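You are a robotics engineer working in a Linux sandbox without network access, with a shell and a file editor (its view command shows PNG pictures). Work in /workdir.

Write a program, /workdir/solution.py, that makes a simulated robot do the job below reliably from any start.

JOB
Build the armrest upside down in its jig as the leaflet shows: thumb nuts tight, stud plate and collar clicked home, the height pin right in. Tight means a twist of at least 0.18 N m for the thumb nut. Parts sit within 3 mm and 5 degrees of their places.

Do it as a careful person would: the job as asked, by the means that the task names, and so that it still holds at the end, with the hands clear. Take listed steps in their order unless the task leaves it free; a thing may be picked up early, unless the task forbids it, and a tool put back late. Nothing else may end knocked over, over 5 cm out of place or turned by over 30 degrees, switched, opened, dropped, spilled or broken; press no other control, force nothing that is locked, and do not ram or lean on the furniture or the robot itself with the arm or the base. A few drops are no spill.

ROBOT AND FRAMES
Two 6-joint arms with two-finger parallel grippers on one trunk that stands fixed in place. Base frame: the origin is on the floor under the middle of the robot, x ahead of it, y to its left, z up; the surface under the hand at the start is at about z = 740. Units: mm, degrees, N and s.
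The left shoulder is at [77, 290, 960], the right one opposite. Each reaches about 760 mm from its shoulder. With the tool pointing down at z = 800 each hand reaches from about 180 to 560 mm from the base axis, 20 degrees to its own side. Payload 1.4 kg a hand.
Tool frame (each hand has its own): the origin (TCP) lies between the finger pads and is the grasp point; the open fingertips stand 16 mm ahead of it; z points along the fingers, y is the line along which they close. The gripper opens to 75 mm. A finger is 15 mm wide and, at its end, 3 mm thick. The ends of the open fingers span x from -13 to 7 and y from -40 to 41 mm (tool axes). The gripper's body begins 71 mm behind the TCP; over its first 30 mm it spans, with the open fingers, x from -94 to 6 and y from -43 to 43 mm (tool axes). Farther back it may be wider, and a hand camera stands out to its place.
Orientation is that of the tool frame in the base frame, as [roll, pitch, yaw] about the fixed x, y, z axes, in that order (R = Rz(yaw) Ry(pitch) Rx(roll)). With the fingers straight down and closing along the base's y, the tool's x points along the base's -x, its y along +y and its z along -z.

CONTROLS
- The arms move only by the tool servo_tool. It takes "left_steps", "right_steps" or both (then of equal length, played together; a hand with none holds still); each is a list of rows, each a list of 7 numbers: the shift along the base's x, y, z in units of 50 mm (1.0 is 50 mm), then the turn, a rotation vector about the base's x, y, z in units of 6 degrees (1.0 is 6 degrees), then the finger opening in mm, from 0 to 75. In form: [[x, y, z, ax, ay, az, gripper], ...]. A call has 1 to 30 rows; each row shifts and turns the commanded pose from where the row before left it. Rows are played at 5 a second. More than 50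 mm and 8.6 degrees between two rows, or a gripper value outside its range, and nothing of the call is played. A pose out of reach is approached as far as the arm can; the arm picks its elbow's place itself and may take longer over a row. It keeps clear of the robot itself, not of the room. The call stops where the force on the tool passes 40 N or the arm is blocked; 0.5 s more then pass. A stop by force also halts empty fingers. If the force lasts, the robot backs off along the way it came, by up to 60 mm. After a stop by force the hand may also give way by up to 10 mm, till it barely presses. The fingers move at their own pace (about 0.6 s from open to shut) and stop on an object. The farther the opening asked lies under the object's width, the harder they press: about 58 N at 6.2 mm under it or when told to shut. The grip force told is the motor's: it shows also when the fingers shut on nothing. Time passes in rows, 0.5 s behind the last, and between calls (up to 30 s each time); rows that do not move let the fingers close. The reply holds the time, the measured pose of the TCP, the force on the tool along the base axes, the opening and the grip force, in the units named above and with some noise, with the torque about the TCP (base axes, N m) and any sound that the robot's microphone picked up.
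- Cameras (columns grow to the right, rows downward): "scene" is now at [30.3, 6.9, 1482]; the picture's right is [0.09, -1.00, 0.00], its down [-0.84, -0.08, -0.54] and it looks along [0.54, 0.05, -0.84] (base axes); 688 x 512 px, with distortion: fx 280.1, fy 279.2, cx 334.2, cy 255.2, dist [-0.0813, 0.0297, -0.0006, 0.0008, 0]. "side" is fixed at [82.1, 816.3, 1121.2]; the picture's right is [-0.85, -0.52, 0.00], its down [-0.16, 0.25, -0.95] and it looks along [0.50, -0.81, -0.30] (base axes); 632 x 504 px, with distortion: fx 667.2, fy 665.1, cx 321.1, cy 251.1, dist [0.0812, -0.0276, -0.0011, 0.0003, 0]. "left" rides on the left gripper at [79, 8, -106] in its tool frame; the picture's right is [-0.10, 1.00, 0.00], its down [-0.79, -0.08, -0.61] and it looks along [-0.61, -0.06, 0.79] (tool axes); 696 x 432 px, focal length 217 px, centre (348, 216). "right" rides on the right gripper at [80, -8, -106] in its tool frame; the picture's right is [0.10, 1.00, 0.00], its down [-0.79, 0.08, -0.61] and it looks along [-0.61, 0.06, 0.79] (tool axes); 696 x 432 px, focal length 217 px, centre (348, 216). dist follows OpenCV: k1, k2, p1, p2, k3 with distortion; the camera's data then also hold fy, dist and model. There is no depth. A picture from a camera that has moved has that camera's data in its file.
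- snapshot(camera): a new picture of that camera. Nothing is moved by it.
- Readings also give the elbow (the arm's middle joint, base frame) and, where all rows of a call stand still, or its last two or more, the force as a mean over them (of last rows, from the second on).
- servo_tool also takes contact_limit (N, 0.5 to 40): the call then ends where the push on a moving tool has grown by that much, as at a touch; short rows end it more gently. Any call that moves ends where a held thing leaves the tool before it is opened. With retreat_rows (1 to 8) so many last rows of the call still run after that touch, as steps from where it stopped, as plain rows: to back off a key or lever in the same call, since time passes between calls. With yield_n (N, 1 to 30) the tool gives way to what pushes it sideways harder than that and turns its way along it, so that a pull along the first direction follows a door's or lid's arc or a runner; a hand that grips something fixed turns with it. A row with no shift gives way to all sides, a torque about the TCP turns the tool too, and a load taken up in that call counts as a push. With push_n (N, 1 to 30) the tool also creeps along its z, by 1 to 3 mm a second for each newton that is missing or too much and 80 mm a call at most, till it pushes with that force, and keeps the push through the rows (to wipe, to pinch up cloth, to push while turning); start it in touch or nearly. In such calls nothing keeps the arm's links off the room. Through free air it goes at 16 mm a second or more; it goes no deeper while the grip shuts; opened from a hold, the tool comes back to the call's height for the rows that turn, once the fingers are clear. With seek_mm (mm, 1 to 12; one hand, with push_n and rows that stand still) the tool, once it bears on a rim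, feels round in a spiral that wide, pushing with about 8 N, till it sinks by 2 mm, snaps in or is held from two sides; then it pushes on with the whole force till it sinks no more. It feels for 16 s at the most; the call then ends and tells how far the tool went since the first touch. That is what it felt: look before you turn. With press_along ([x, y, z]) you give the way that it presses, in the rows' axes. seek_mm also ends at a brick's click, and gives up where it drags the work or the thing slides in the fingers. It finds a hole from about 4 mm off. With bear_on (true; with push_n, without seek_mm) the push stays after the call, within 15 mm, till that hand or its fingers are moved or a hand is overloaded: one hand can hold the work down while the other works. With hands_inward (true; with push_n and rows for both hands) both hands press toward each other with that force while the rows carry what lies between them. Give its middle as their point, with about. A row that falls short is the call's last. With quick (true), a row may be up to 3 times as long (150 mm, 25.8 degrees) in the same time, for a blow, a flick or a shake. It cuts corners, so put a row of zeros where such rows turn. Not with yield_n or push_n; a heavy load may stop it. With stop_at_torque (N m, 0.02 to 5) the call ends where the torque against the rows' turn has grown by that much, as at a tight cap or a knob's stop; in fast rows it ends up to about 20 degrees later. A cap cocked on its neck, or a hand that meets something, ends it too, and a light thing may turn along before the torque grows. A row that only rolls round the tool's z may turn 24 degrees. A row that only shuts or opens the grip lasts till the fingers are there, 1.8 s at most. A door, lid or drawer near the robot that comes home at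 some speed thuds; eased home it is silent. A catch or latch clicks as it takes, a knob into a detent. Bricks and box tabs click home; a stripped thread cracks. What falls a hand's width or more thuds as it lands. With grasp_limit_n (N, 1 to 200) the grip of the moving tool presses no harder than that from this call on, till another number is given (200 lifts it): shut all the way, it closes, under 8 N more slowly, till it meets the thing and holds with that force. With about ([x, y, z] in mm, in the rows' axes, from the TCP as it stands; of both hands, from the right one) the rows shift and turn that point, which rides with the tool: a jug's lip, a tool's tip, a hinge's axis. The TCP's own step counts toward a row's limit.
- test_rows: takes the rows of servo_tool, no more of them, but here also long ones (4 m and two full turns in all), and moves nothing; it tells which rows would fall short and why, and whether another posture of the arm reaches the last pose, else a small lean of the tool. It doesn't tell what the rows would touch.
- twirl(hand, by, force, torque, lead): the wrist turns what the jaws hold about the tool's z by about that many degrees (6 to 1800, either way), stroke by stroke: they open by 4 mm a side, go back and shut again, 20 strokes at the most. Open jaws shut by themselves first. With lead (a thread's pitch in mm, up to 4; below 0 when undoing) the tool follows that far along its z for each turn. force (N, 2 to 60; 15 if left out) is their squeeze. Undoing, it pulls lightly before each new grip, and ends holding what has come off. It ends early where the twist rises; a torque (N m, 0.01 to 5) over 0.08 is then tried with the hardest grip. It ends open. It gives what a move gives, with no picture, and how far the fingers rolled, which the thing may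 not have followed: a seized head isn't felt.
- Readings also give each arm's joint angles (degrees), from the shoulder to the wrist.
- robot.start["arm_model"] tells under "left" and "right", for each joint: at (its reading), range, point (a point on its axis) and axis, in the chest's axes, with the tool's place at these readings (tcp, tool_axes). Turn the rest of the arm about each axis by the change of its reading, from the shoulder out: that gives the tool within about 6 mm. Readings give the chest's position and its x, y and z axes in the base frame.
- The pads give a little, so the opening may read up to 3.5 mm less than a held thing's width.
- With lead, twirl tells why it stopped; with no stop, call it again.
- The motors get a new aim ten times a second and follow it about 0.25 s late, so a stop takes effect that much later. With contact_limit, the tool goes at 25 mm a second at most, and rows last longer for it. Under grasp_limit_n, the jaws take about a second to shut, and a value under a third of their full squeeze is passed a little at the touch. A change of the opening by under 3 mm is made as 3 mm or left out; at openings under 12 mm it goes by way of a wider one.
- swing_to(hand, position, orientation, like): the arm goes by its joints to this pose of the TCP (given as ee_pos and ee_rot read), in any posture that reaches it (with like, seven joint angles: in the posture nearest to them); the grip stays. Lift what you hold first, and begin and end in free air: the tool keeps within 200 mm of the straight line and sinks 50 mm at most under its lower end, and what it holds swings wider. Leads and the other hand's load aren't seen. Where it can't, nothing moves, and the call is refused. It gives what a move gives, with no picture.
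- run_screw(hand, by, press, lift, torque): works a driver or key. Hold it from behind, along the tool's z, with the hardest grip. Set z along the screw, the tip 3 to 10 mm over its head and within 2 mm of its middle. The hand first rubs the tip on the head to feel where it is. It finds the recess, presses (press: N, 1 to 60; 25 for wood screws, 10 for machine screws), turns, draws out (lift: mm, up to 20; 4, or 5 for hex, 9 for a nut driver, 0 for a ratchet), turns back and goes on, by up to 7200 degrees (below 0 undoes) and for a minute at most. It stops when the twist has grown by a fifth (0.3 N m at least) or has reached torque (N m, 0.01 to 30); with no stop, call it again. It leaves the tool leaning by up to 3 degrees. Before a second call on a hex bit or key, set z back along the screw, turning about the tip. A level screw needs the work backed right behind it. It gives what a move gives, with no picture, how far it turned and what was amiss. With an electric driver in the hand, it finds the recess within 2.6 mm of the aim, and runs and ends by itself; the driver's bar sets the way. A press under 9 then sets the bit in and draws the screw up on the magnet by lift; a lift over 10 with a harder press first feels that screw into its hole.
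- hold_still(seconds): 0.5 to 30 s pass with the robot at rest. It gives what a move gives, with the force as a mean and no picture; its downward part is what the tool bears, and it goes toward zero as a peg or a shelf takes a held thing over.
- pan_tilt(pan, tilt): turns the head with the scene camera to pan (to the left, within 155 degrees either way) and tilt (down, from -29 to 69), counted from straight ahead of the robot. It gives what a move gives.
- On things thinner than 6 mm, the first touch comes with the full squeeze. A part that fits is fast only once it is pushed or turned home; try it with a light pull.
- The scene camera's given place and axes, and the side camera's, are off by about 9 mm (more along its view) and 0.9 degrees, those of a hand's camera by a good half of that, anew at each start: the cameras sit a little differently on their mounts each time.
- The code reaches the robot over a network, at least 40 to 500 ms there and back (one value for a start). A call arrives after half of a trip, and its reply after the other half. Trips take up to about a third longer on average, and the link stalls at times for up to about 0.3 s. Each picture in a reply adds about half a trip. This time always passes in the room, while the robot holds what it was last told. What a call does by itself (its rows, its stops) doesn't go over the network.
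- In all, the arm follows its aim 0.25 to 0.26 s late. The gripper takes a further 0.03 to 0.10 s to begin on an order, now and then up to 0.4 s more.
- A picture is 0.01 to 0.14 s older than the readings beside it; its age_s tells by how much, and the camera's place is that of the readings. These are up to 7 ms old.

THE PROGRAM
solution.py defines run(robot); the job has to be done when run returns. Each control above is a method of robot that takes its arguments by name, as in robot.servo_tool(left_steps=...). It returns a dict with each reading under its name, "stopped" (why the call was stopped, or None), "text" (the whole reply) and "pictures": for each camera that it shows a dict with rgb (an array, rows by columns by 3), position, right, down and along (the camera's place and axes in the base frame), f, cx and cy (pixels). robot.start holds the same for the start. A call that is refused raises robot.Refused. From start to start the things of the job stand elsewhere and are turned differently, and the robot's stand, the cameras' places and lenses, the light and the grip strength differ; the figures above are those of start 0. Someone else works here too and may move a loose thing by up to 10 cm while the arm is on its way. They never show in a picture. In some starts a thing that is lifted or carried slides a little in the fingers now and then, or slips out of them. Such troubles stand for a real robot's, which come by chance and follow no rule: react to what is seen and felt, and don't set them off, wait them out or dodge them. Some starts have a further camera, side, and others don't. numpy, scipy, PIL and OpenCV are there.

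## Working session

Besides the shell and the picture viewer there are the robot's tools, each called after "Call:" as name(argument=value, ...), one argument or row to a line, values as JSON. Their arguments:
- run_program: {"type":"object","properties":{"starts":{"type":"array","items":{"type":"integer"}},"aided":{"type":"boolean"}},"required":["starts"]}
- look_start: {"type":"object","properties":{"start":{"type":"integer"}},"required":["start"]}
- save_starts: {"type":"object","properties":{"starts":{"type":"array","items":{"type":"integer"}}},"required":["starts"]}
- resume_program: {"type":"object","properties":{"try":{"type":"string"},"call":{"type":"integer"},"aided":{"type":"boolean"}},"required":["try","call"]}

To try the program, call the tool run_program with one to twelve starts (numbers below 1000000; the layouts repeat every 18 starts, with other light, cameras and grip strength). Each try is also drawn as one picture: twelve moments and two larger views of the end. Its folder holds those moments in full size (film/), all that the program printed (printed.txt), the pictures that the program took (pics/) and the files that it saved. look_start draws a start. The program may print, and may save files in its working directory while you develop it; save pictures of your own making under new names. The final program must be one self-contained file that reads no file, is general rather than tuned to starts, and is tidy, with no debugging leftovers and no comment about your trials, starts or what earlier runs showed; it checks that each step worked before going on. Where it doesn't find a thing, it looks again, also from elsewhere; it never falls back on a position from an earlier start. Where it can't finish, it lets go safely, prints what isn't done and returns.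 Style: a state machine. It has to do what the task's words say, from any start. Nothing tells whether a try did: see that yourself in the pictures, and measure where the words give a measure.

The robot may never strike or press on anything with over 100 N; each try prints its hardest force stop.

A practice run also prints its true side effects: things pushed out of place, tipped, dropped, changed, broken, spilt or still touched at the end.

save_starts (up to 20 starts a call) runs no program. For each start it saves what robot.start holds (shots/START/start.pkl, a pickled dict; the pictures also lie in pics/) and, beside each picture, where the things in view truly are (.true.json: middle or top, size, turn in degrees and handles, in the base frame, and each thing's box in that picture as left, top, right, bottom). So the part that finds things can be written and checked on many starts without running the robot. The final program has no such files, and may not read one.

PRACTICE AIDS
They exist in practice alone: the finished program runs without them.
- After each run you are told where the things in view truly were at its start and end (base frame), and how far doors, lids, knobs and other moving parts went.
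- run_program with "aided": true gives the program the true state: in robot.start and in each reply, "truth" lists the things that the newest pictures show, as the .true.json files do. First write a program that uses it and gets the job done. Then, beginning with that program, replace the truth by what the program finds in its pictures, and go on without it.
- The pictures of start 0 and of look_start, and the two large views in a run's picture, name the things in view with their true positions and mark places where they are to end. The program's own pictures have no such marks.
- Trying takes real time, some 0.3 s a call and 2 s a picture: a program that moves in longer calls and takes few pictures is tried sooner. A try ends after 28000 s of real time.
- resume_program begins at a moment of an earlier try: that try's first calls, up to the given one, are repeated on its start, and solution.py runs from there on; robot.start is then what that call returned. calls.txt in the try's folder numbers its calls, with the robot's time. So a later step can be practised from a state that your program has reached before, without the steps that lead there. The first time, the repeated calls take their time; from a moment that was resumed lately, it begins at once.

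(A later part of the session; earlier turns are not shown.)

```bash
mkdir -p /workdir/tmp; cd /workdir; cat > tmp/crop.py <<'E'
import sys
from PIL import Image
def crop(src, box, s, dst):
    im=Image.open(src).convert('RGB')
    if box: im=im.crop(box)
    im=im.resize((int(im.width*s),int(im.height*s)),Image.LANCZOS); im.save(dst)
if __name__=='__main__':
    a=sys.argv
    crop(a[1], tuple(map(int,a[2].split(','))) if a[2]!='-' else None, float(a[3]), a[4])
E
python3 tmp/crop.py shots/0/pics/000_side.png 0,100,330,380 4 tmp/a.png
python3 - <<'E'
from PIL import Image
import glob
fs=[f'/workdir/shots/{s}/pics/000_side.png' for s in range(18)]
import os
fs=[f for f in fs if os.path.exists(f)]
print(len(fs))
W,H=632,504
for k in range(0,len(fs),6):
    m=Image.new('RGB',(W*3,H*2))
    for i,f in enumerate(fs[k:k+6]):
        m.paste(Image.open(f).convert('RGB').resize((W,H)),((i%3)*W,(i//3)*H))
    m.save(f'/workdir/tmp/side{k//6}.png')
E
```

```text
18
```

View /workdir/tmp/a.png

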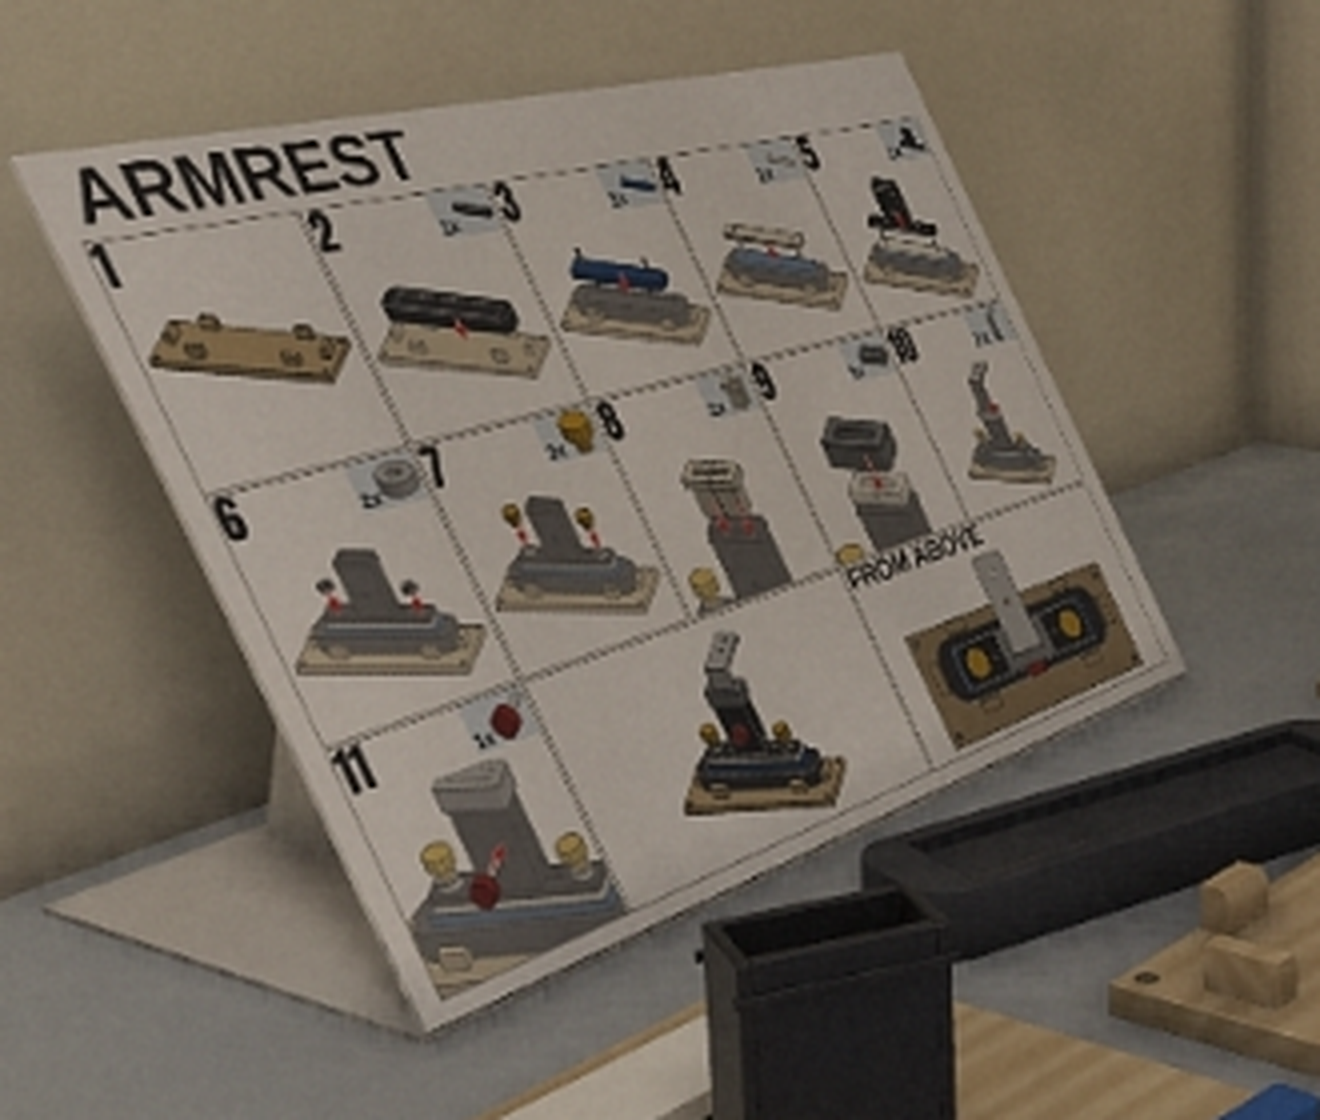

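View /workdir/tmp/side0.png

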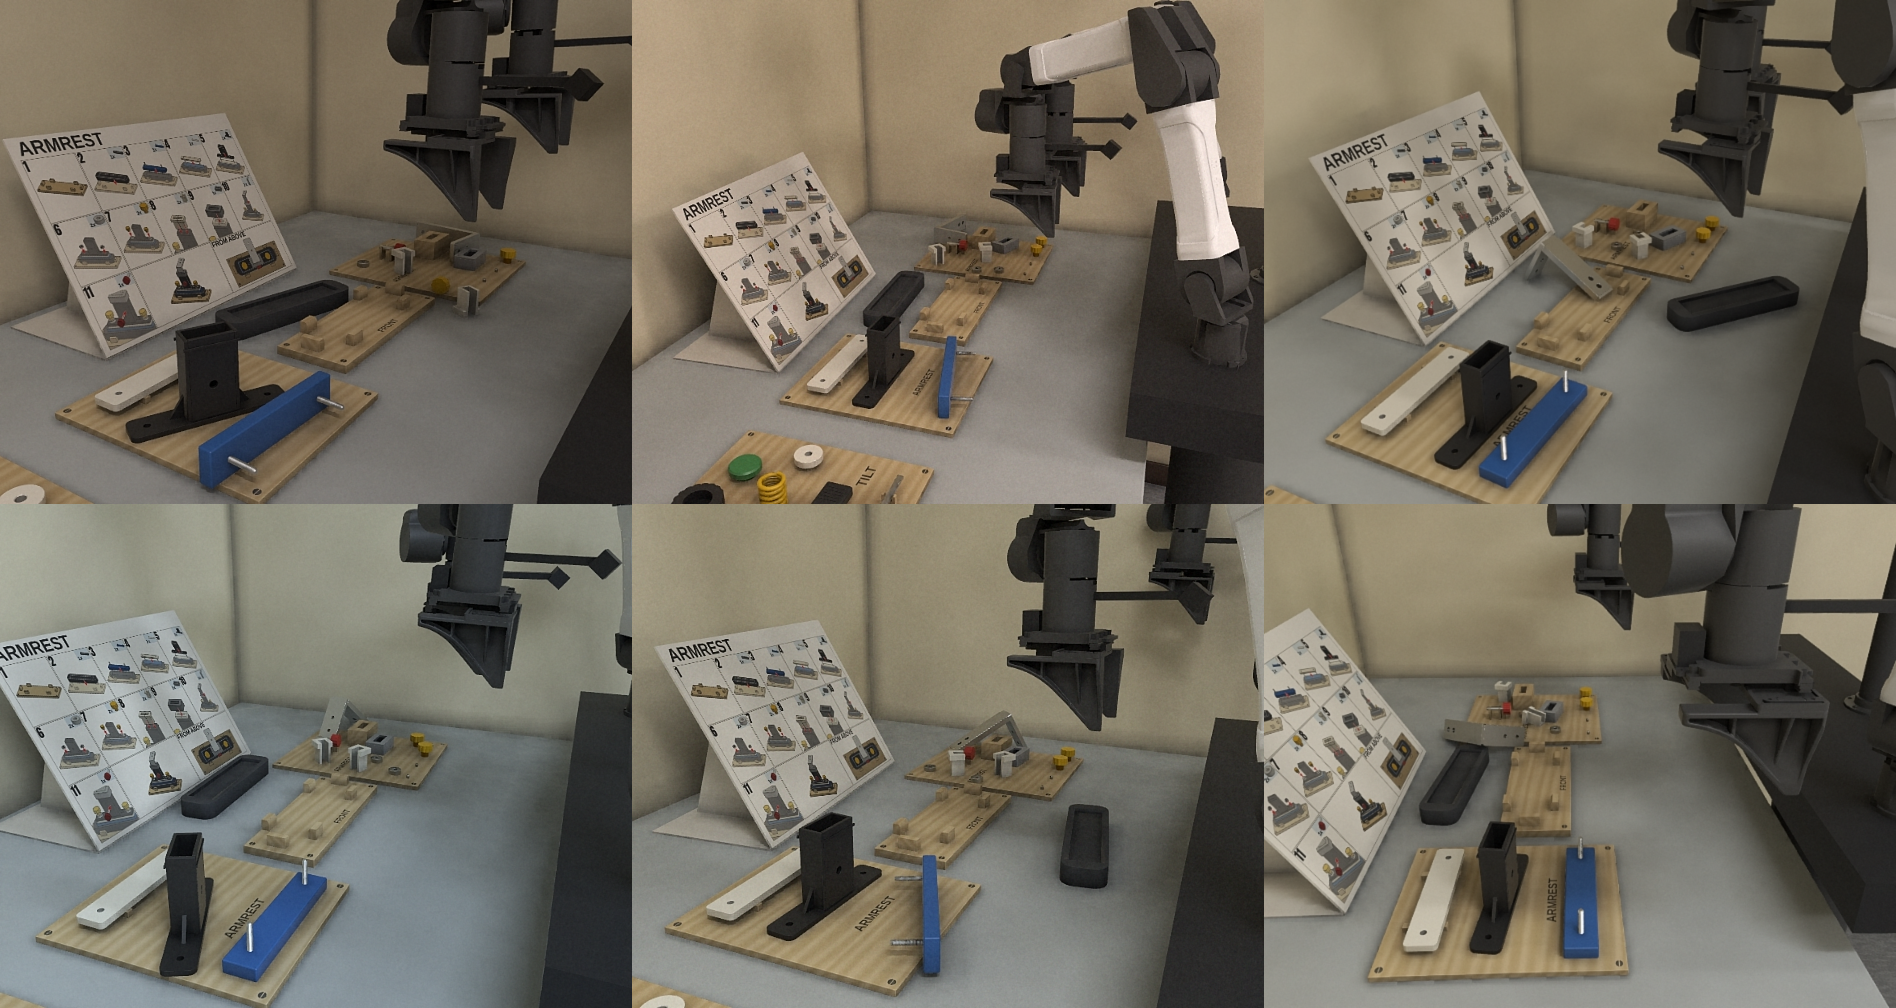

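View /workdir/tmp/side1.png

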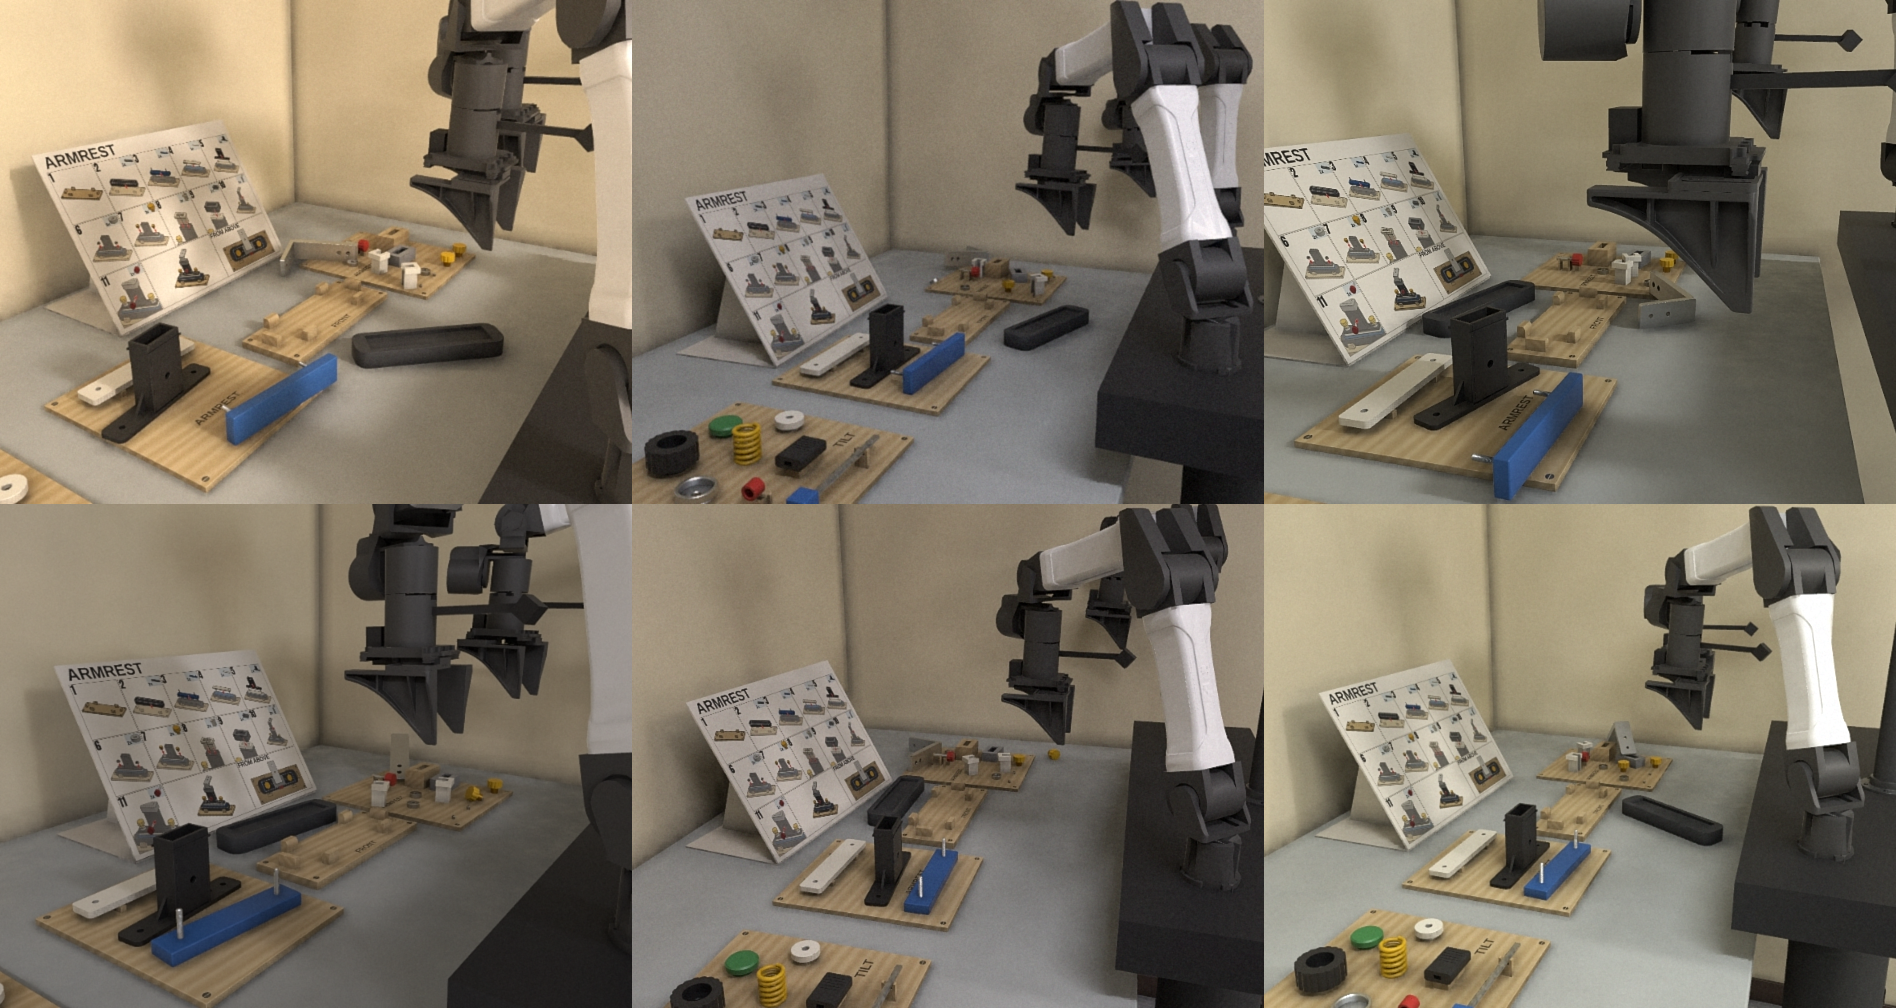

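View /workdir/tmp/side2.png

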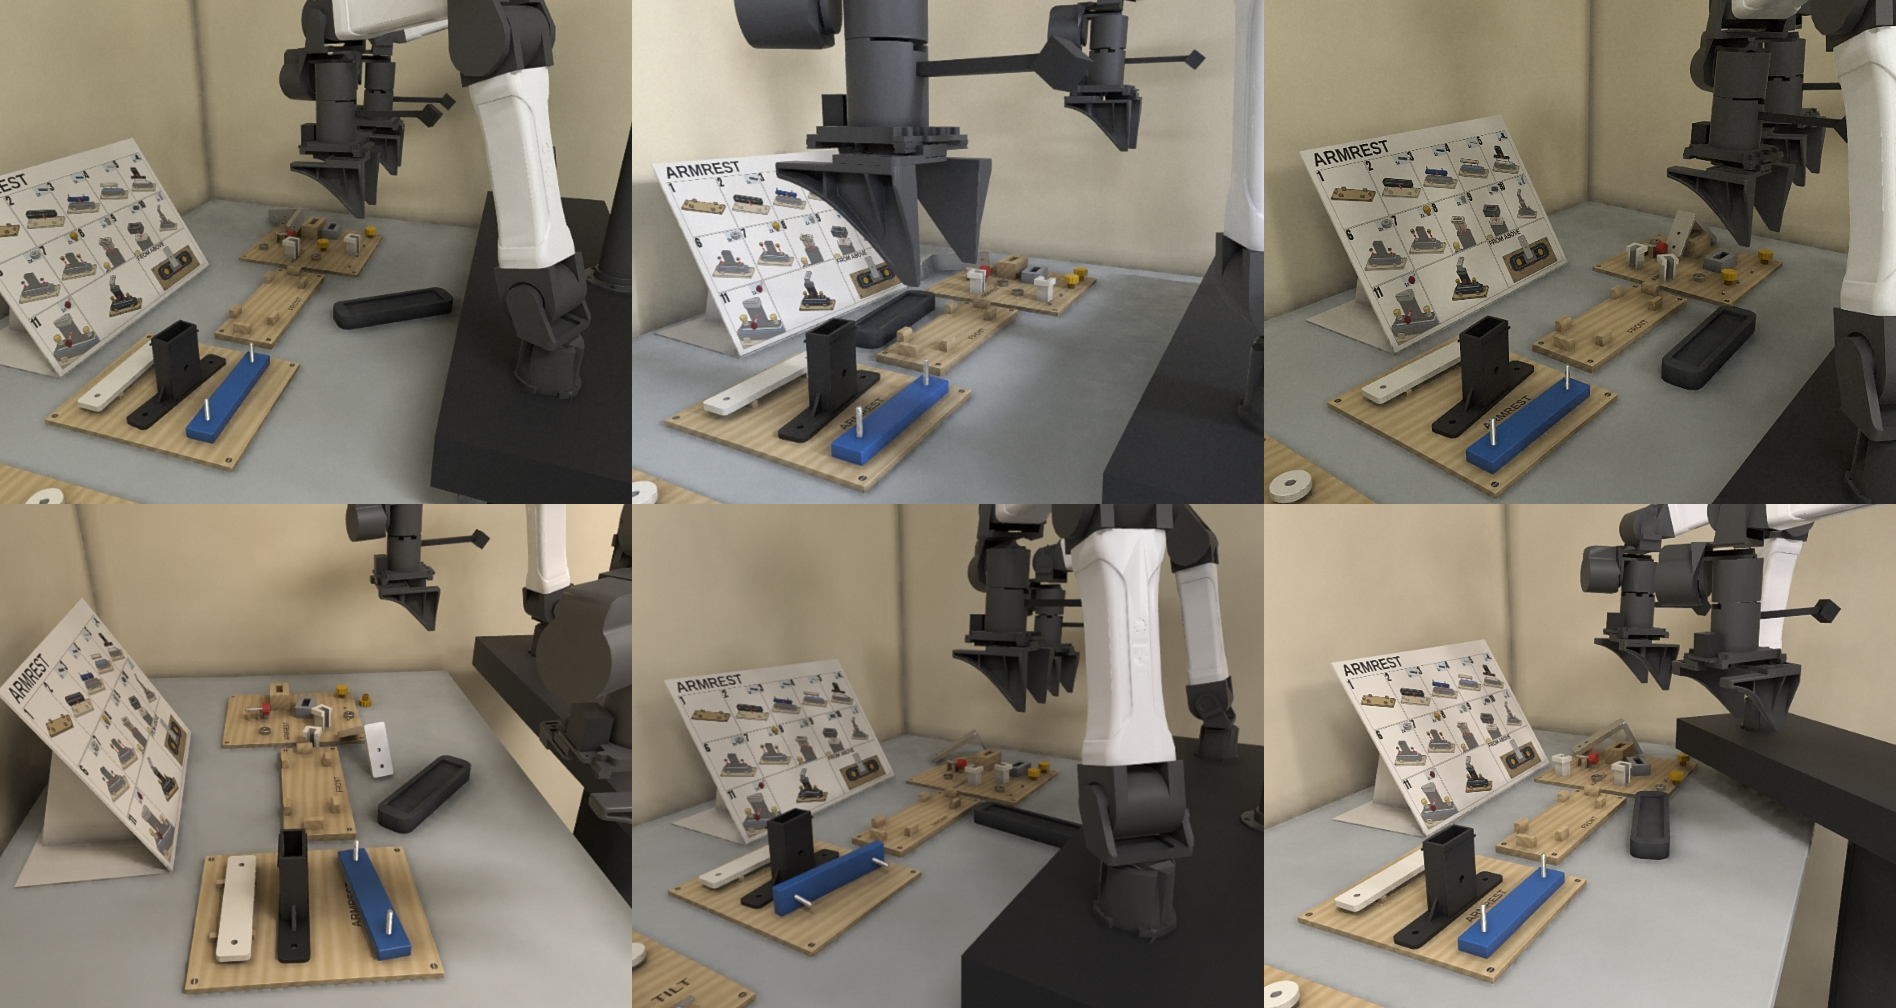

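Call:
look_start(
  start=17,
)

```text
time: 0.0
left_ee_pos: [271.9, -24.5, 964.8]
left_ee_rot: [-179.5, -0.2, 179.7]
left_contact_force: [0.0, -0.3, -0.2]
left_torque: [0.0, -0.01, 0.02]
left_finger_gap: 75.1
left_grip_force: 0.1
left_joint angles: [51.6, 32.3, 0.0, 66.6, 80.9, 89.6, 51.3]
left_elbow: [160.0, 174.0, 1183.0]
right_ee_pos: [272.6, -318.8, 964.2]
right_ee_rot: [179.8, 0.0, -179.7]
right_contact_force: [-0.6, 0.6, 0.4]
right_torque: [0.02, -0.02, -0.02]
right_finger_gap: 75.1
right_grip_force: 0.0
right_joint angles: [-4.2, -3.0, 0.0, 111.2, 71.9, 89.8, -4.5]
right_elbow: [66.2, -299.9, 1224.0]
chest position: [-0.2, 0.0, 959.9]
chest axes: [[1.0, 0.0, 0.0], [0.0, 1.0, 0.0], [0.0, 0.0, 1.0]]
head pan, tilt: [-29.2, 59.2]
pictures: runs/002_start17/pics/000_scene.png, runs/002_start17/pics/000_right.png, runs/002_start17/pics/000_left.png, runs/002_start17/pics/000_side.png
```

View /workdir/runs/002_start17/pics/000_scene.png

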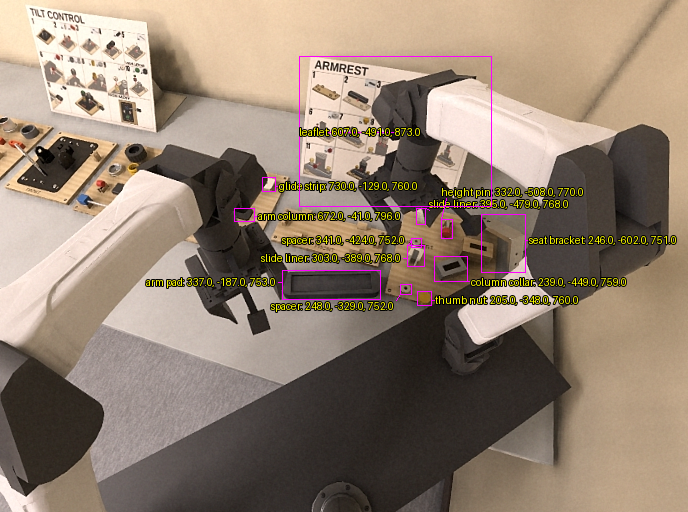

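Call:
save_starts(
  starts=[18,19,20,35,36,53,1001,54321],
)

```text
shots/18: start.pkl, pics/000_scene.true.json, pics/000_right.true.json, pics/000_left.true.json, pics/000_side.true.json
shots/19: start.pkl, pics/000_scene.true.json, pics/000_right.true.json, pics/000_left.true.json, pics/000_side.true.json
shots/20: start.pkl, pics/000_scene.true.json, pics/000_right.true.json, pics/000_left.true.json, pics/000_side.true.json
shots/35: start.pkl, pics/000_scene.true.json, pics/000_right.true.json, pics/000_left.true.json, pics/000_side.true.json
shots/36: start.pkl, pics/000_scene.true.json, pics/000_right.true.json, pics/000_left.true.json, pics/000_side.true.json
shots/53: start.pkl, pics/000_scene.true.json, pics/000_right.true.json, pics/000_left.true.json, pics/000_side.true.json
shots/1001: start.pkl, pics/000_scene.true.json, pics/000_right.true.json, pics/000_left.true.json, pics/000_side.true.json
shots/54321: start.pkl, pics/000_scene.true.json, pics/000_right.true.json, pics/000_left.true.json, pics/000_side.true.json
```

```bash
cd /workdir; python3 -c "
import json,glob,pickle
for s in [0,18,36,1,19,2,20,17,35,53,1001,54321]:
    d={}
    for f in glob.glob(f'/workdir/shots/{s}/pics/*.true.json'):
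        j=json.load(open(f))
        for t in j['things']:
            d[(t['name'],tuple(t['centre']))]=t
    st=pickle.load(open(f'shots/{s}/start.pkl','rb'))
    print('START',s, s%18, st['left_ee_pos'], st['right_ee_pos'], st['head pan, tilt'], {c:(p['rgb'].shape,p['f']) for c,p in st['pictures'].items()})
    print('   ', [(d[k]['name'][:9],[int(x) for x in d[k]['centre']],d[k]['yaw'],d[k]['tilt']) for k in sorted(d) if d[k]['name'] in ('arm pad','seat bracket','stud plate','glide strip')])
for s in range(18):
    st=pickle.load(open(f'shots/{s}/start.pkl','rb'))
    print(s, st['left_ee_pos'], st['right_ee_pos'], st['head pan, tilt'], st['chest position'],st['pictures']['scene']['position'],{c:(p['rgb'].shape[:2],p['f'],'dist' in p) for c,p in st['pictures'].items()})
"
```

```text
START 0 0 [309.7, 128.6, 964.2] [305.0, -135.9, 999.5] [5.2, 57.3] {'scene': ((512, 688, 3), 280.1), 'right': ((432, 696, 3), 217.1), 'left': ((432, 696, 3), 217.1), 'side': ((504, 632, 3), 667.2)}
    [('arm pad', [615, 75, 753], 73.0, 0), ('glide str', [608, 325, 760], -91.0, 0), ('seat brac', [551, -325, 767], -8.0, 90), ('stud plat', [417, 357, 767], -94.0, 90)]
START 18 0 [271.9, 445.3, 994.6] [336.0, -207.5, 964.4] [4.6, 57.2] {'scene': ((512, 688, 3), 315.7), 'right': ((432, 696, 3), 217.1), 'left': ((432, 696, 3), 217.1), 'side': ((504, 632, 3), 667.2)}
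    [('arm pad', [615, 75, 753], 73.0, 0), ('glide str', [608, 325, 760], -91.0, 0), ('seat brac', [551, -325, 767], -8.0, 90), ('stud plat', [417, 357, 767], -94.0, 90)]
START 36 0 [311.2, 120.9, 964.4] [342.5, -196.1, 964.7] [8.1, 57.4] {'scene': ((512, 688, 3), 334.4), 'right': ((432, 696, 3), 217.1), 'left': ((432, 696, 3), 217.1), 'side': ((504, 632, 3), 667.2)}
    [('arm pad', [615, 75, 753], 73.0, 0), ('glide str', [608, 325, 760], -91.0, 0), ('seat brac', [551, -325, 767], -8.0, 90), ('stud plat', [417, 357, 767], -94.0, 90)]
START 1 1 [313.2, 115.4, 964.5] [310.5, -123.5, 964.3] [2.3, 56.7] {'scene': ((512, 688, 3), 352.8), 'right': ((432, 696, 3), 217.1), 'left': ((432, 696, 3), 217.1), 'side': ((504, 632, 3), 667.2)}
    [('arm pad', [629, 59, 753], 93.0, 0), ('glide str', [608, 325, 760], -91.0, 0), ('seat brac', [609, -336, 767], 115.0, 90), ('stud plat', [417, 316, 767], -76.0, 90)]
START 19 1 [308.4, 127.9, 989.1] [307.8, -129.3, 964.4] [0.2, 58.1] {'scene': ((512, 688, 3), 288.1), 'right': ((432, 696, 3), 217.1), 'left': ((432, 696, 3), 217.1), 'side': ((504, 632, 3), 667.2)}
    [('arm pad', [629, 59, 753], 93.0, 0), ('glide str', [608, 325, 760], -91.0, 0), ('seat brac', [609, -336, 767], 115.0, 90), ('stud plat', [417, 316, 767], -76.0, 90)]
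START 2 2 [267.0, 56.6, 1006.4] [315.3, -237.7, 1002.4] [-2.9, 61.0] {'scene': ((512, 688, 3), 376.8), 'right': ((432, 696, 3), 217.1), 'left': ((432, 696, 3), 217.1), 'side': ((504, 632, 3), 667.2)}
    [('arm pad', [303, -114, 753], 49.0, 0), ('glide str', [608, 275, 760], -91.0, 0), ('seat brac', [567, -57, 753], -101.0, 62), ('stud plat', [439, 272, 772], -93.0, 0)]
START 20 2 [265.6, 63.5, 964.6] [302.8, -253.2, 1025.6] [-3.2, 60.9] {'scene': ((512, 688, 3), 334.4), 'right': ((432, 696, 3), 217.1), 'left': ((432, 696, 3), 217.1), 'side': ((504, 632, 3), 667.2)}
    [('arm pad', [303, -114, 753], 49.0, 0), ('glide str', [608, 275, 760], -91.0, 0), ('seat brac', [567, -57, 753], -101.0, 62), ('stud plat', [439, 272, 772], -93.0, 0)]
START 17 17 [271.9, -24.5, 964.8] [272.6, -318.8, 964.2] [-29.2, 59.2] {'scene': ((512, 688, 3), 353.7), 'right': ((432, 696, 3), 217.1), 'left': ((432, 696, 3), 217.1), 'side': ((504, 632, 3), 589.3)}
    [('arm pad', [337, -187, 753], 63.0, 0), ('glide str', [730, -129, 760], -136.0, 0), ('seat brac', [246, -602, 751], 84.0, 61), ('stud plat', [603, -2, 772], -135.0, 0)]
START 35 17 [270.3, -38.3, 965.0] [227.2, -352.0, 1027.3] [-32.3, 60.2] {'scene': ((512, 688, 3), 333.6), 'right': ((432, 696, 3), 217.1), 'left': ((432, 696, 3), 217.1), 'side': ((504, 632, 3), 586.5)}
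    [('arm pad', [337, -187, 753], 63.0, 0), ('glide str', [730, -129, 760], -136.0, 0), ('seat brac', [246, -602, 751], 84.0, 61), ('stud plat', [603, -2, 772], -135.0, 0)]
START 53 17 [270.6, -36.7, 965.1] [246.6, -308.1, 1001.6] [-30.9, 59.9] {'scene': ((512, 688, 3), 317.4), 'right': ((432, 696, 3), 217.1), 'left': ((432, 696, 3), 217.1), 'side': ((504, 632, 3), 587.7)}
    [('arm pad', [337, -187, 753], 63.0, 0), ('glide str', [730, -129, 760], -136.0, 0), ('seat brac', [246, -602, 751], 84.0, 61), ('stud plat', [603, -2, 772], -135.0, 0)]
START 1001 11 [262.5, 71.3, 1001.0] [310.7, -243.6, 964.3] [-8.6, 61.9] {'scene': ((512, 688, 3), 314.7), 'right': ((432, 696, 3), 217.1), 'left': ((432, 696, 3), 217.1), 'side': ((504, 632, 3), 644.4)}
    [('arm pad', [317, 5, 753], -30.0, 0), ('glide str', [608, 275, 760], -91.0, 0), ('seat brac', [523, -384, 762], 33.0, 46), ('stud plat', [442, 275, 772], -94.0, 0)]
START 54321 15 [268.6, 48.1, 1008.0] [300.6, -145.2, 1006.7] [0.5, 59.1] {'scene': ((512, 688, 3), 296.0), 'right': ((432, 696, 3), 217.1), 'left': ((432, 696, 3), 217.1), 'side': ((504, 632, 3), 575.2)}
    [('arm pad', [373, 33, 753], -132.0, 0), ('glide str', [658, 275, 760], -91.0, 0), ('seat brac', [453, -113, 751], 17.0, 61), ('stud plat', [500, 275, 772], -82.0, 0)]
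0 [309.7, 128.6, 964.2] [305.0, -135.9, 999.5] [5.2, 57.3] [-0.2, -0.1, 959.9] [  30.3    6.9 1482. ] {'scene': ((512, 688), 280.1, True), 'right': ((432, 696), 217.1, False), 'left': ((432, 696), 217.1, False), 'side': ((504, 632), 667.2, True)}
1 [313.2, 115.4, 964.5] [310.5, -123.5, 964.3] [2.3, 56.7] [-0.0, 0.0, 960.0] [  31.3    3.1 1482.8] {'scene': ((512, 688), 352.8, True), 'right': ((432, 696), 217.1, False), 'left': ((432, 696), 217.1, False), 'side': ((504, 632), 667.2, True)}
2 [267.0, 56.6, 1006.4] [315.3, -237.7, 1002.4] [-2.9, 61.0] [-0.1, 0.1, 960.0] [  25.6   -3.6 1477.2] {'scene': ((512, 688), 376.8, True), 'right': ((432, 696), 217.1, False), 'left': ((432, 696), 217.1, False), 'side': ((504, 632), 667.2, True)}
3 [258.7, 87.8, 999.9] [303.9, -139.0, 964.4] [4.7, 55.0] [-0.0, 0.1, 960.2] [  33.2    6.5 1485.1] {'scene': ((512, 688), 310.0, True), 'right': ((432, 696), 217.1, False), 'left': ((432, 696), 217.1, False), 'side': ((504, 632), 633.9, True)}
4 [269.2, 49.9, 964.4] [207.8, -508.9, 1029.9] [-3.6, 60.8] [-0.1, -0.0, 959.9] [  25.8   -4.5 1477.4] {'scene': ((512, 688), 345.8, True), 'right': ((432, 696), 217.1, False), 'left': ((432, 696), 217.1, False), 'side': ((504, 632), 666.4, True)}
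5 [273.6, 440.9, 1005.6] [344.7, -192.1, 964.3] [1.5, 56.5] [-0.0, 0.1, 960.1] [  31.5    1.9 1483. ] {'scene': ((512, 688), 304.8, True), 'right': ((432, 696), 217.1, False), 'left': ((432, 696), 217.1, False), 'side': ((504, 632), 578.1, True)}
6 [270.9, 41.2, 964.3] [295.5, -155.1, 993.6] [-5.0, 61.0] [-0.0, -0.0, 960.0] [  25.4   -6.3 1477.2] {'scene': ((512, 688), 312.8, True), 'right': ((432, 696), 217.1, False), 'left': ((432, 696), 217.1, False), 'side': ((504, 632), 619.8, True)}
7 [274.4, 9.4, 964.2] [204.4, -515.4, 964.2] [-5.7, 59.2] [-0.0, -0.0, 960.0] [  27.8   -7.4 1479.5] {'scene': ((512, 688), 328.5, True), 'right': ((432, 696), 217.1, False), 'left': ((432, 696), 217.1, False), 'side': ((504, 632), 667.2, True)}
8 [284.7, 424.3, 962.7] [285.3, -173.2, 1027.1] [6.6, 57.3] [0.0, 0.0, 959.9] [  30.     8.8 1482. ] {'scene': ((512, 688), 304.5, True), 'right': ((432, 696), 217.1, False), 'left': ((432, 696), 217.1, False), 'side': ((504, 632), 650.0, True)}
9 [304.9, 135.4, 964.3] [333.8, -210.4, 964.2] [12.5, 54.4] [-0.0, 0.2, 959.9] [  35.1   18.  1482.1] {'scene': ((512, 688), 283.2, True), 'right': ((432, 696), 217.1, False), 'left': ((432, 696), 217.1, False), 'side': ((504, 632), 628.0, True)}
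10 [270.7, 45.6, 964.1] [204.8, -515.2, 1027.8] [-7.2, 66.3] [-0.1, 0.1, 960.0] [  17.7   -8.  1471. ] {'scene': ((512, 688), 284.0, True), 'right': ((432, 696), 217.1, False), 'left': ((432, 696), 217.1, False), 'side': ((504, 632), 667.2, True)}
11 [272.3, 31.9, 964.9] [302.0, -254.5, 964.2] [-6.5, 62.3] [0.0, 0.0, 959.9] [  23.5   -8.  1475.6] {'scene': ((512, 688), 370.9, True), 'right': ((432, 696), 217.1, False), 'left': ((432, 696), 217.1, False), 'side': ((504, 632), 667.2, True)}
12 [312.1, 118.6, 990.1] [337.9, -204.6, 964.4] [3.6, 63.3] [-0.2, 0.1, 960.1] [  22.4    4.4 1474.5] {'scene': ((512, 688), 376.4, True), 'right': ((432, 696), 217.1, False), 'left': ((432, 696), 217.1, False), 'side': ((504, 632), 545.8, True)}
13 [285.6, 422.2, 987.4] [308.9, -245.8, 1031.5] [-3.0, 57.1] [-0.1, -0.0, 960.0] [  30.7   -4.1 1482.3] {'scene': ((512, 688), 346.5, True), 'right': ((432, 696), 217.1, False), 'left': ((432, 696), 217.1, False), 'side': ((504, 632), 613.3, True)}
14 [268.3, 52.2, 964.4] [315.3, -238.8, 964.2] [-2.9, 58.5] [-0.0, -0.0, 960.1] [  28.8   -3.9 1480.4] {'scene': ((512, 688), 306.9, True), 'right': ((432, 696), 217.1, False), 'left': ((432, 696), 217.1, False), 'side': ((504, 632), 667.2, True)}
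15 [279.7, 431.9, 961.2] [330.1, -216.6, 964.1] [2.4, 55.9] [0.1, -0.1, 960.1] [  32.3    3.3 1483.9] {'scene': ((512, 688), 355.2, True), 'right': ((432, 696), 217.1, False), 'left': ((432, 696), 217.1, False), 'side': ((504, 632), 595.5, True)}
16 [263.8, 69.7, 1009.8] [352.1, -304.5, 964.4] [1.3, 63.2] [-0.0, 0.1, 959.8] [  22.7    1.5 1474.5] {'scene': ((512, 688), 285.3, True), 'right': ((432, 696), 217.1, False), 'left': ((432, 696), 217.1, False), 'side': ((504, 632), 536.0, True)}
17 [271.9, -24.5, 964.8] [272.6, -318.8, 964.2] [-29.2, 59.2] [-0.2, 0.0, 959.9] [  18.6  -36.1 1479.5] {'scene': ((512, 688), 353.7, True), 'right': ((432, 696), 217.1, False), 'left': ((432, 696), 217.1, False), 'side': ((504, 632), 589.3, True)}
```

```bash
cd /workdir; cat > solution.py <<'E'
import numpy as np, os, time
from scipy.spatial.transform import Rotation as Ro
def pose(r,h):
    return np.array(r[h+'_ee_pos']), Ro.from_euler('xyz', r[h+'_ee_rot'], degrees=True).as_matrix()
def rows(p0,R0,p1,R1,g,step=40,ang=8):
    rv=Ro.from_matrix(R1@R0.T).as_rotvec(degrees=True); d=p1-p0
    n=int(max(1,np.ceil(np.linalg.norm(d)/step),np.ceil(np.linalg.norm(rv)/ang)))
    return [[*(d/n/50),*(rv/n/6),g] for _ in range(n)]
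DOWN=np.diag([-1.,1,-1])
def run(robot):
    print(os.getcwd(), os.listdir('.'), [a for a in dir(robot) if not a.startswith('_')])
    r=robot.start
    print(r.get('truth'))
    def go(h,p,R,g=75):
        nonlocal r
        p0,R0=pose(r,h)
        rr=rows(p0,R0,np.array(p,float),R,g)
        t=time.time()
        r=robot.servo_tool(**{h+'_steps':rr})
        print('GO',h,p,len(rr),'real',round(time.time()-t,2),list(r['pictures']));print(r['text'])
    Ry=lambda a:Ro.from_euler('y',a,degrees=True).as_matrix()
    go('left',[300,400,1050],DOWN)
    go('right',[300,-400,1050],DOWN)
    r=robot.snapshot(camera='scene'); print(r.keys()); print(r['text'])
    r=robot.hold_still(seconds=1); print(r['text'])
    for y in (130,30):
        for z,x in ((1030,660),(930,620)):
            go('left',[x,y,z],Ry(-10)@DOWN)
            s=robot.snapshot(camera='left')
    go('left',[500,30,950],DOWN)
    go('left',[300,400,1050],DOWN)
    go('right',[500,-100,950],DOWN)
    for y in (-60,-150):
        for z,x in ((1030,660),(930,620)):
            go('right',[x,y,z],Ry(-10)@DOWN)
            s=robot.snapshot(camera='right')
    print(robot.test_rows(right_steps=[[10,0,0,0,0,0,75]]))
E
```

```text
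(no output)
```

Call:
run_program(
  starts=[0],
  aided=true,
)

```text
start 0: the program ran to its end; ended at 18 s after 24 calls; force stops 0; side effects: none; picture: runs/004_start0/film.png
truly, at the start (base frame, mm): arm pad middle [615.0, 75.0, 753.0], turned 73.0 degrees; glide strip middle [608.0, 325.0, 760.0], turned -91.0 degrees; arm column middle [517.0, 351.0, 796.0], turned -119.0 degrees; spacer middle [582.0, -268.0, 752.0], turned -125.0 degrees; slide liner middle [396.0, -79.0, 760.0], turned -33.0 degrees; spacer middle [620.0, -169.0, 752.0], turned -123.0 degrees; slide liner middle [547.0, -176.0, 768.0], turned -26.0 degrees; seat bracket middle [551.0, -325.0, 767.0], turned -8.0 degrees; height pin middle [593.0, -225.0, 770.0], turned -90.0 degrees; stud plate middle [417.0, 357.0, 767.0], turned -94.0 degrees; thumb nut middle [453.0, -124.0, 761.0], turned -2.0 degrees; thumb nut middle [413.0, -325.0, 760.0], turned -90.0 degrees; column collar middle [465.0, -278.0, 759.0], turned -89.0 degrees
truly, at the end (base frame, mm): arm pad middle [615.0, 75.0, 753.0], turned 73.0 degrees; glide strip middle [608.0, 325.0, 760.0], turned -91.0 degrees; arm column middle [517.0, 351.0, 796.0], turned -119.0 degrees; spacer middle [582.0, -268.0, 752.0], turned -125.0 degrees; slide liner middle [396.0, -79.0, 760.0], turned -33.0 degrees; spacer middle [620.0, -169.0, 752.0], turned -123.0 degrees; slide liner middle [547.0, -176.0, 768.0], turned -26.0 degrees; seat bracket middle [551.0, -325.0, 767.0], turned -8.0 degrees; height pin middle [593.0, -225.0, 770.0], turned -90.0 degrees; stud plate middle [417.0, 357.0, 767.0], turned -94.0 degrees; thumb nut middle [453.0, -124.0, 761.0], turned -2.0 degrees; thumb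 nut middle [413.0, -325.0, 760.0], turned -90.0 degrees; column collar middle [465.0, -278.0, 759.0], turned -89.0 degrees; spring guide middle [543.0, 550.0, 756.0], turned -90.0 degrees; lever paddle middle [473.0, 624.0, 768.0], turned 90.0 degrees; height lever middle [413.0, 645.0, 771.0], turned 180.0 degrees
ure reaches the last pose from here)', 'right hand would fall short': 'row 1 (row 1: joint 4 at its end (1 is at the shoulder); short by 497.0 mm and 0.0 degrees; no clear posture reaches the last pose from here)', 'truth': [{'name': 'arm pad', 'centre': [615.0, 75.0, 753.0], 'size': [220.0, 58.0, 26.0], 'yaw': 73.0, 'tilt': 0, 'foot_top_z': [740.0, 766.0]}, {'name': 'glide strip', 'centre': [608.0, 325.0, 760.0], 'size': [170.0, 36.0, 8.0], 'yaw': -91.0, 'tilt': 0, 'foot_top_z': [756.0, 764.0]}, {'name': 'arm column', 'centre': [517.0, 351.0, 796.0], 'size': [170.0, 36.0, 96.0], 'yaw': -119.0, 'tilt': 0, 'foot_top_z': [748.0, 844.0]}, {'name': 'spacer', 'centre': [582.0, -268.0, 752.0], 'size': [22.0, 22.0, 8.0], 'yaw': -125.0, 'tilt': 0, 'foot_top_z': [748.0, 756.0]}, {'name': 'slide liner', 'centre': [396.0, -79.0, 760.0], 'size': [28.0, 30.0, 40.0], 'yaw': -33.0, 'tilt': 180, 'foot_top_z': [740.0, 780.0]}, {'name': 'spacer', 'centre': [620.0, -169.0, 752.0], 'size': [22.0, 22.0, 8.0], 'yaw': -123.0, 'tilt': 0, 'foot_top_z': [748.0, 756.0]}, {'name': 'slide liner', 'centre': [547.0, -176.0, 768.0], 'size': [28.0, 30.0, 40.0], 'yaw': -26.0, 'tilt': 0, 'foot_top_z': [748.0, 788.0]}, {'name': 'seat bracket', 'centre': [551.0, -325.0, 767.0], 'size': [38.0, 91.0, 135.0], 'yaw': -8.0, 'tilt': 90, 'foot_top_z': [748.0, 786.0]}, {'name': 'height pin', 'centre': [593.0, -225.0, 770.0], 'size': [24.0, 24.0, 48.0], 'yaw': -90.0, 'tilt': 90, 'foot_top_z': [756.0, 783.0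]}, {'name': 'stud plate', 'centre': [417.0, 357.0, 767.0], 'size': [178.0, 38.0, 48.0], 'yaw': -94.0, 'tilt': 90, 'foot_top_z': [748.0, 786.0]}, {'name': 'thumb nut', 'centre': [453.0, -124.0, 761.0], 'size': [26.0, 25.0, 24.0], 'yaw': -2.0, 'tilt': 90, 'foot_top_z': [744.0, 777.0]}, {'name': 'thumb nut', 'centre': [413.0, -325.0, 760.0], 'size': [26.0, 25.0, 24.0], 'yaw': -90.0, 'tilt': 0, 'foot_top_z': [748.0, 772.0]}, {'name': 'column collar', 'centre': [465.0, -278.0, 759.0], 'size': [64.0, 38.0, 22.0], 'yaw': -89.0, 'tilt': 0, 'foot_top_z': [748.0, 770.0]}, {'name': 'spring guide', 'centre': [543.0, 550.0, 756.0], 'size': [36.0, 34.0, 16.0], 'yaw': -90.0, 'tilt': 0, 'foot_top_z': [748.0, 764.0]}, {'name': 'lever paddle', 'centre': [473.0, 624.0, 768.0], 'size': [14.0, 34.0, 52.0], 'yaw': 90.0, 'tilt': 91, 'foot_top_z': [761.0, 775.0]}, {'name': 'height lever', 'centre': [413.0, 645.0, 771.0], 'size': [18.0, 22.0, 172.0], 'yaw': 180.0, 'tilt': 90, 'foot_top_z': [762.0, 780.0]}], 'pictures': {}}
```

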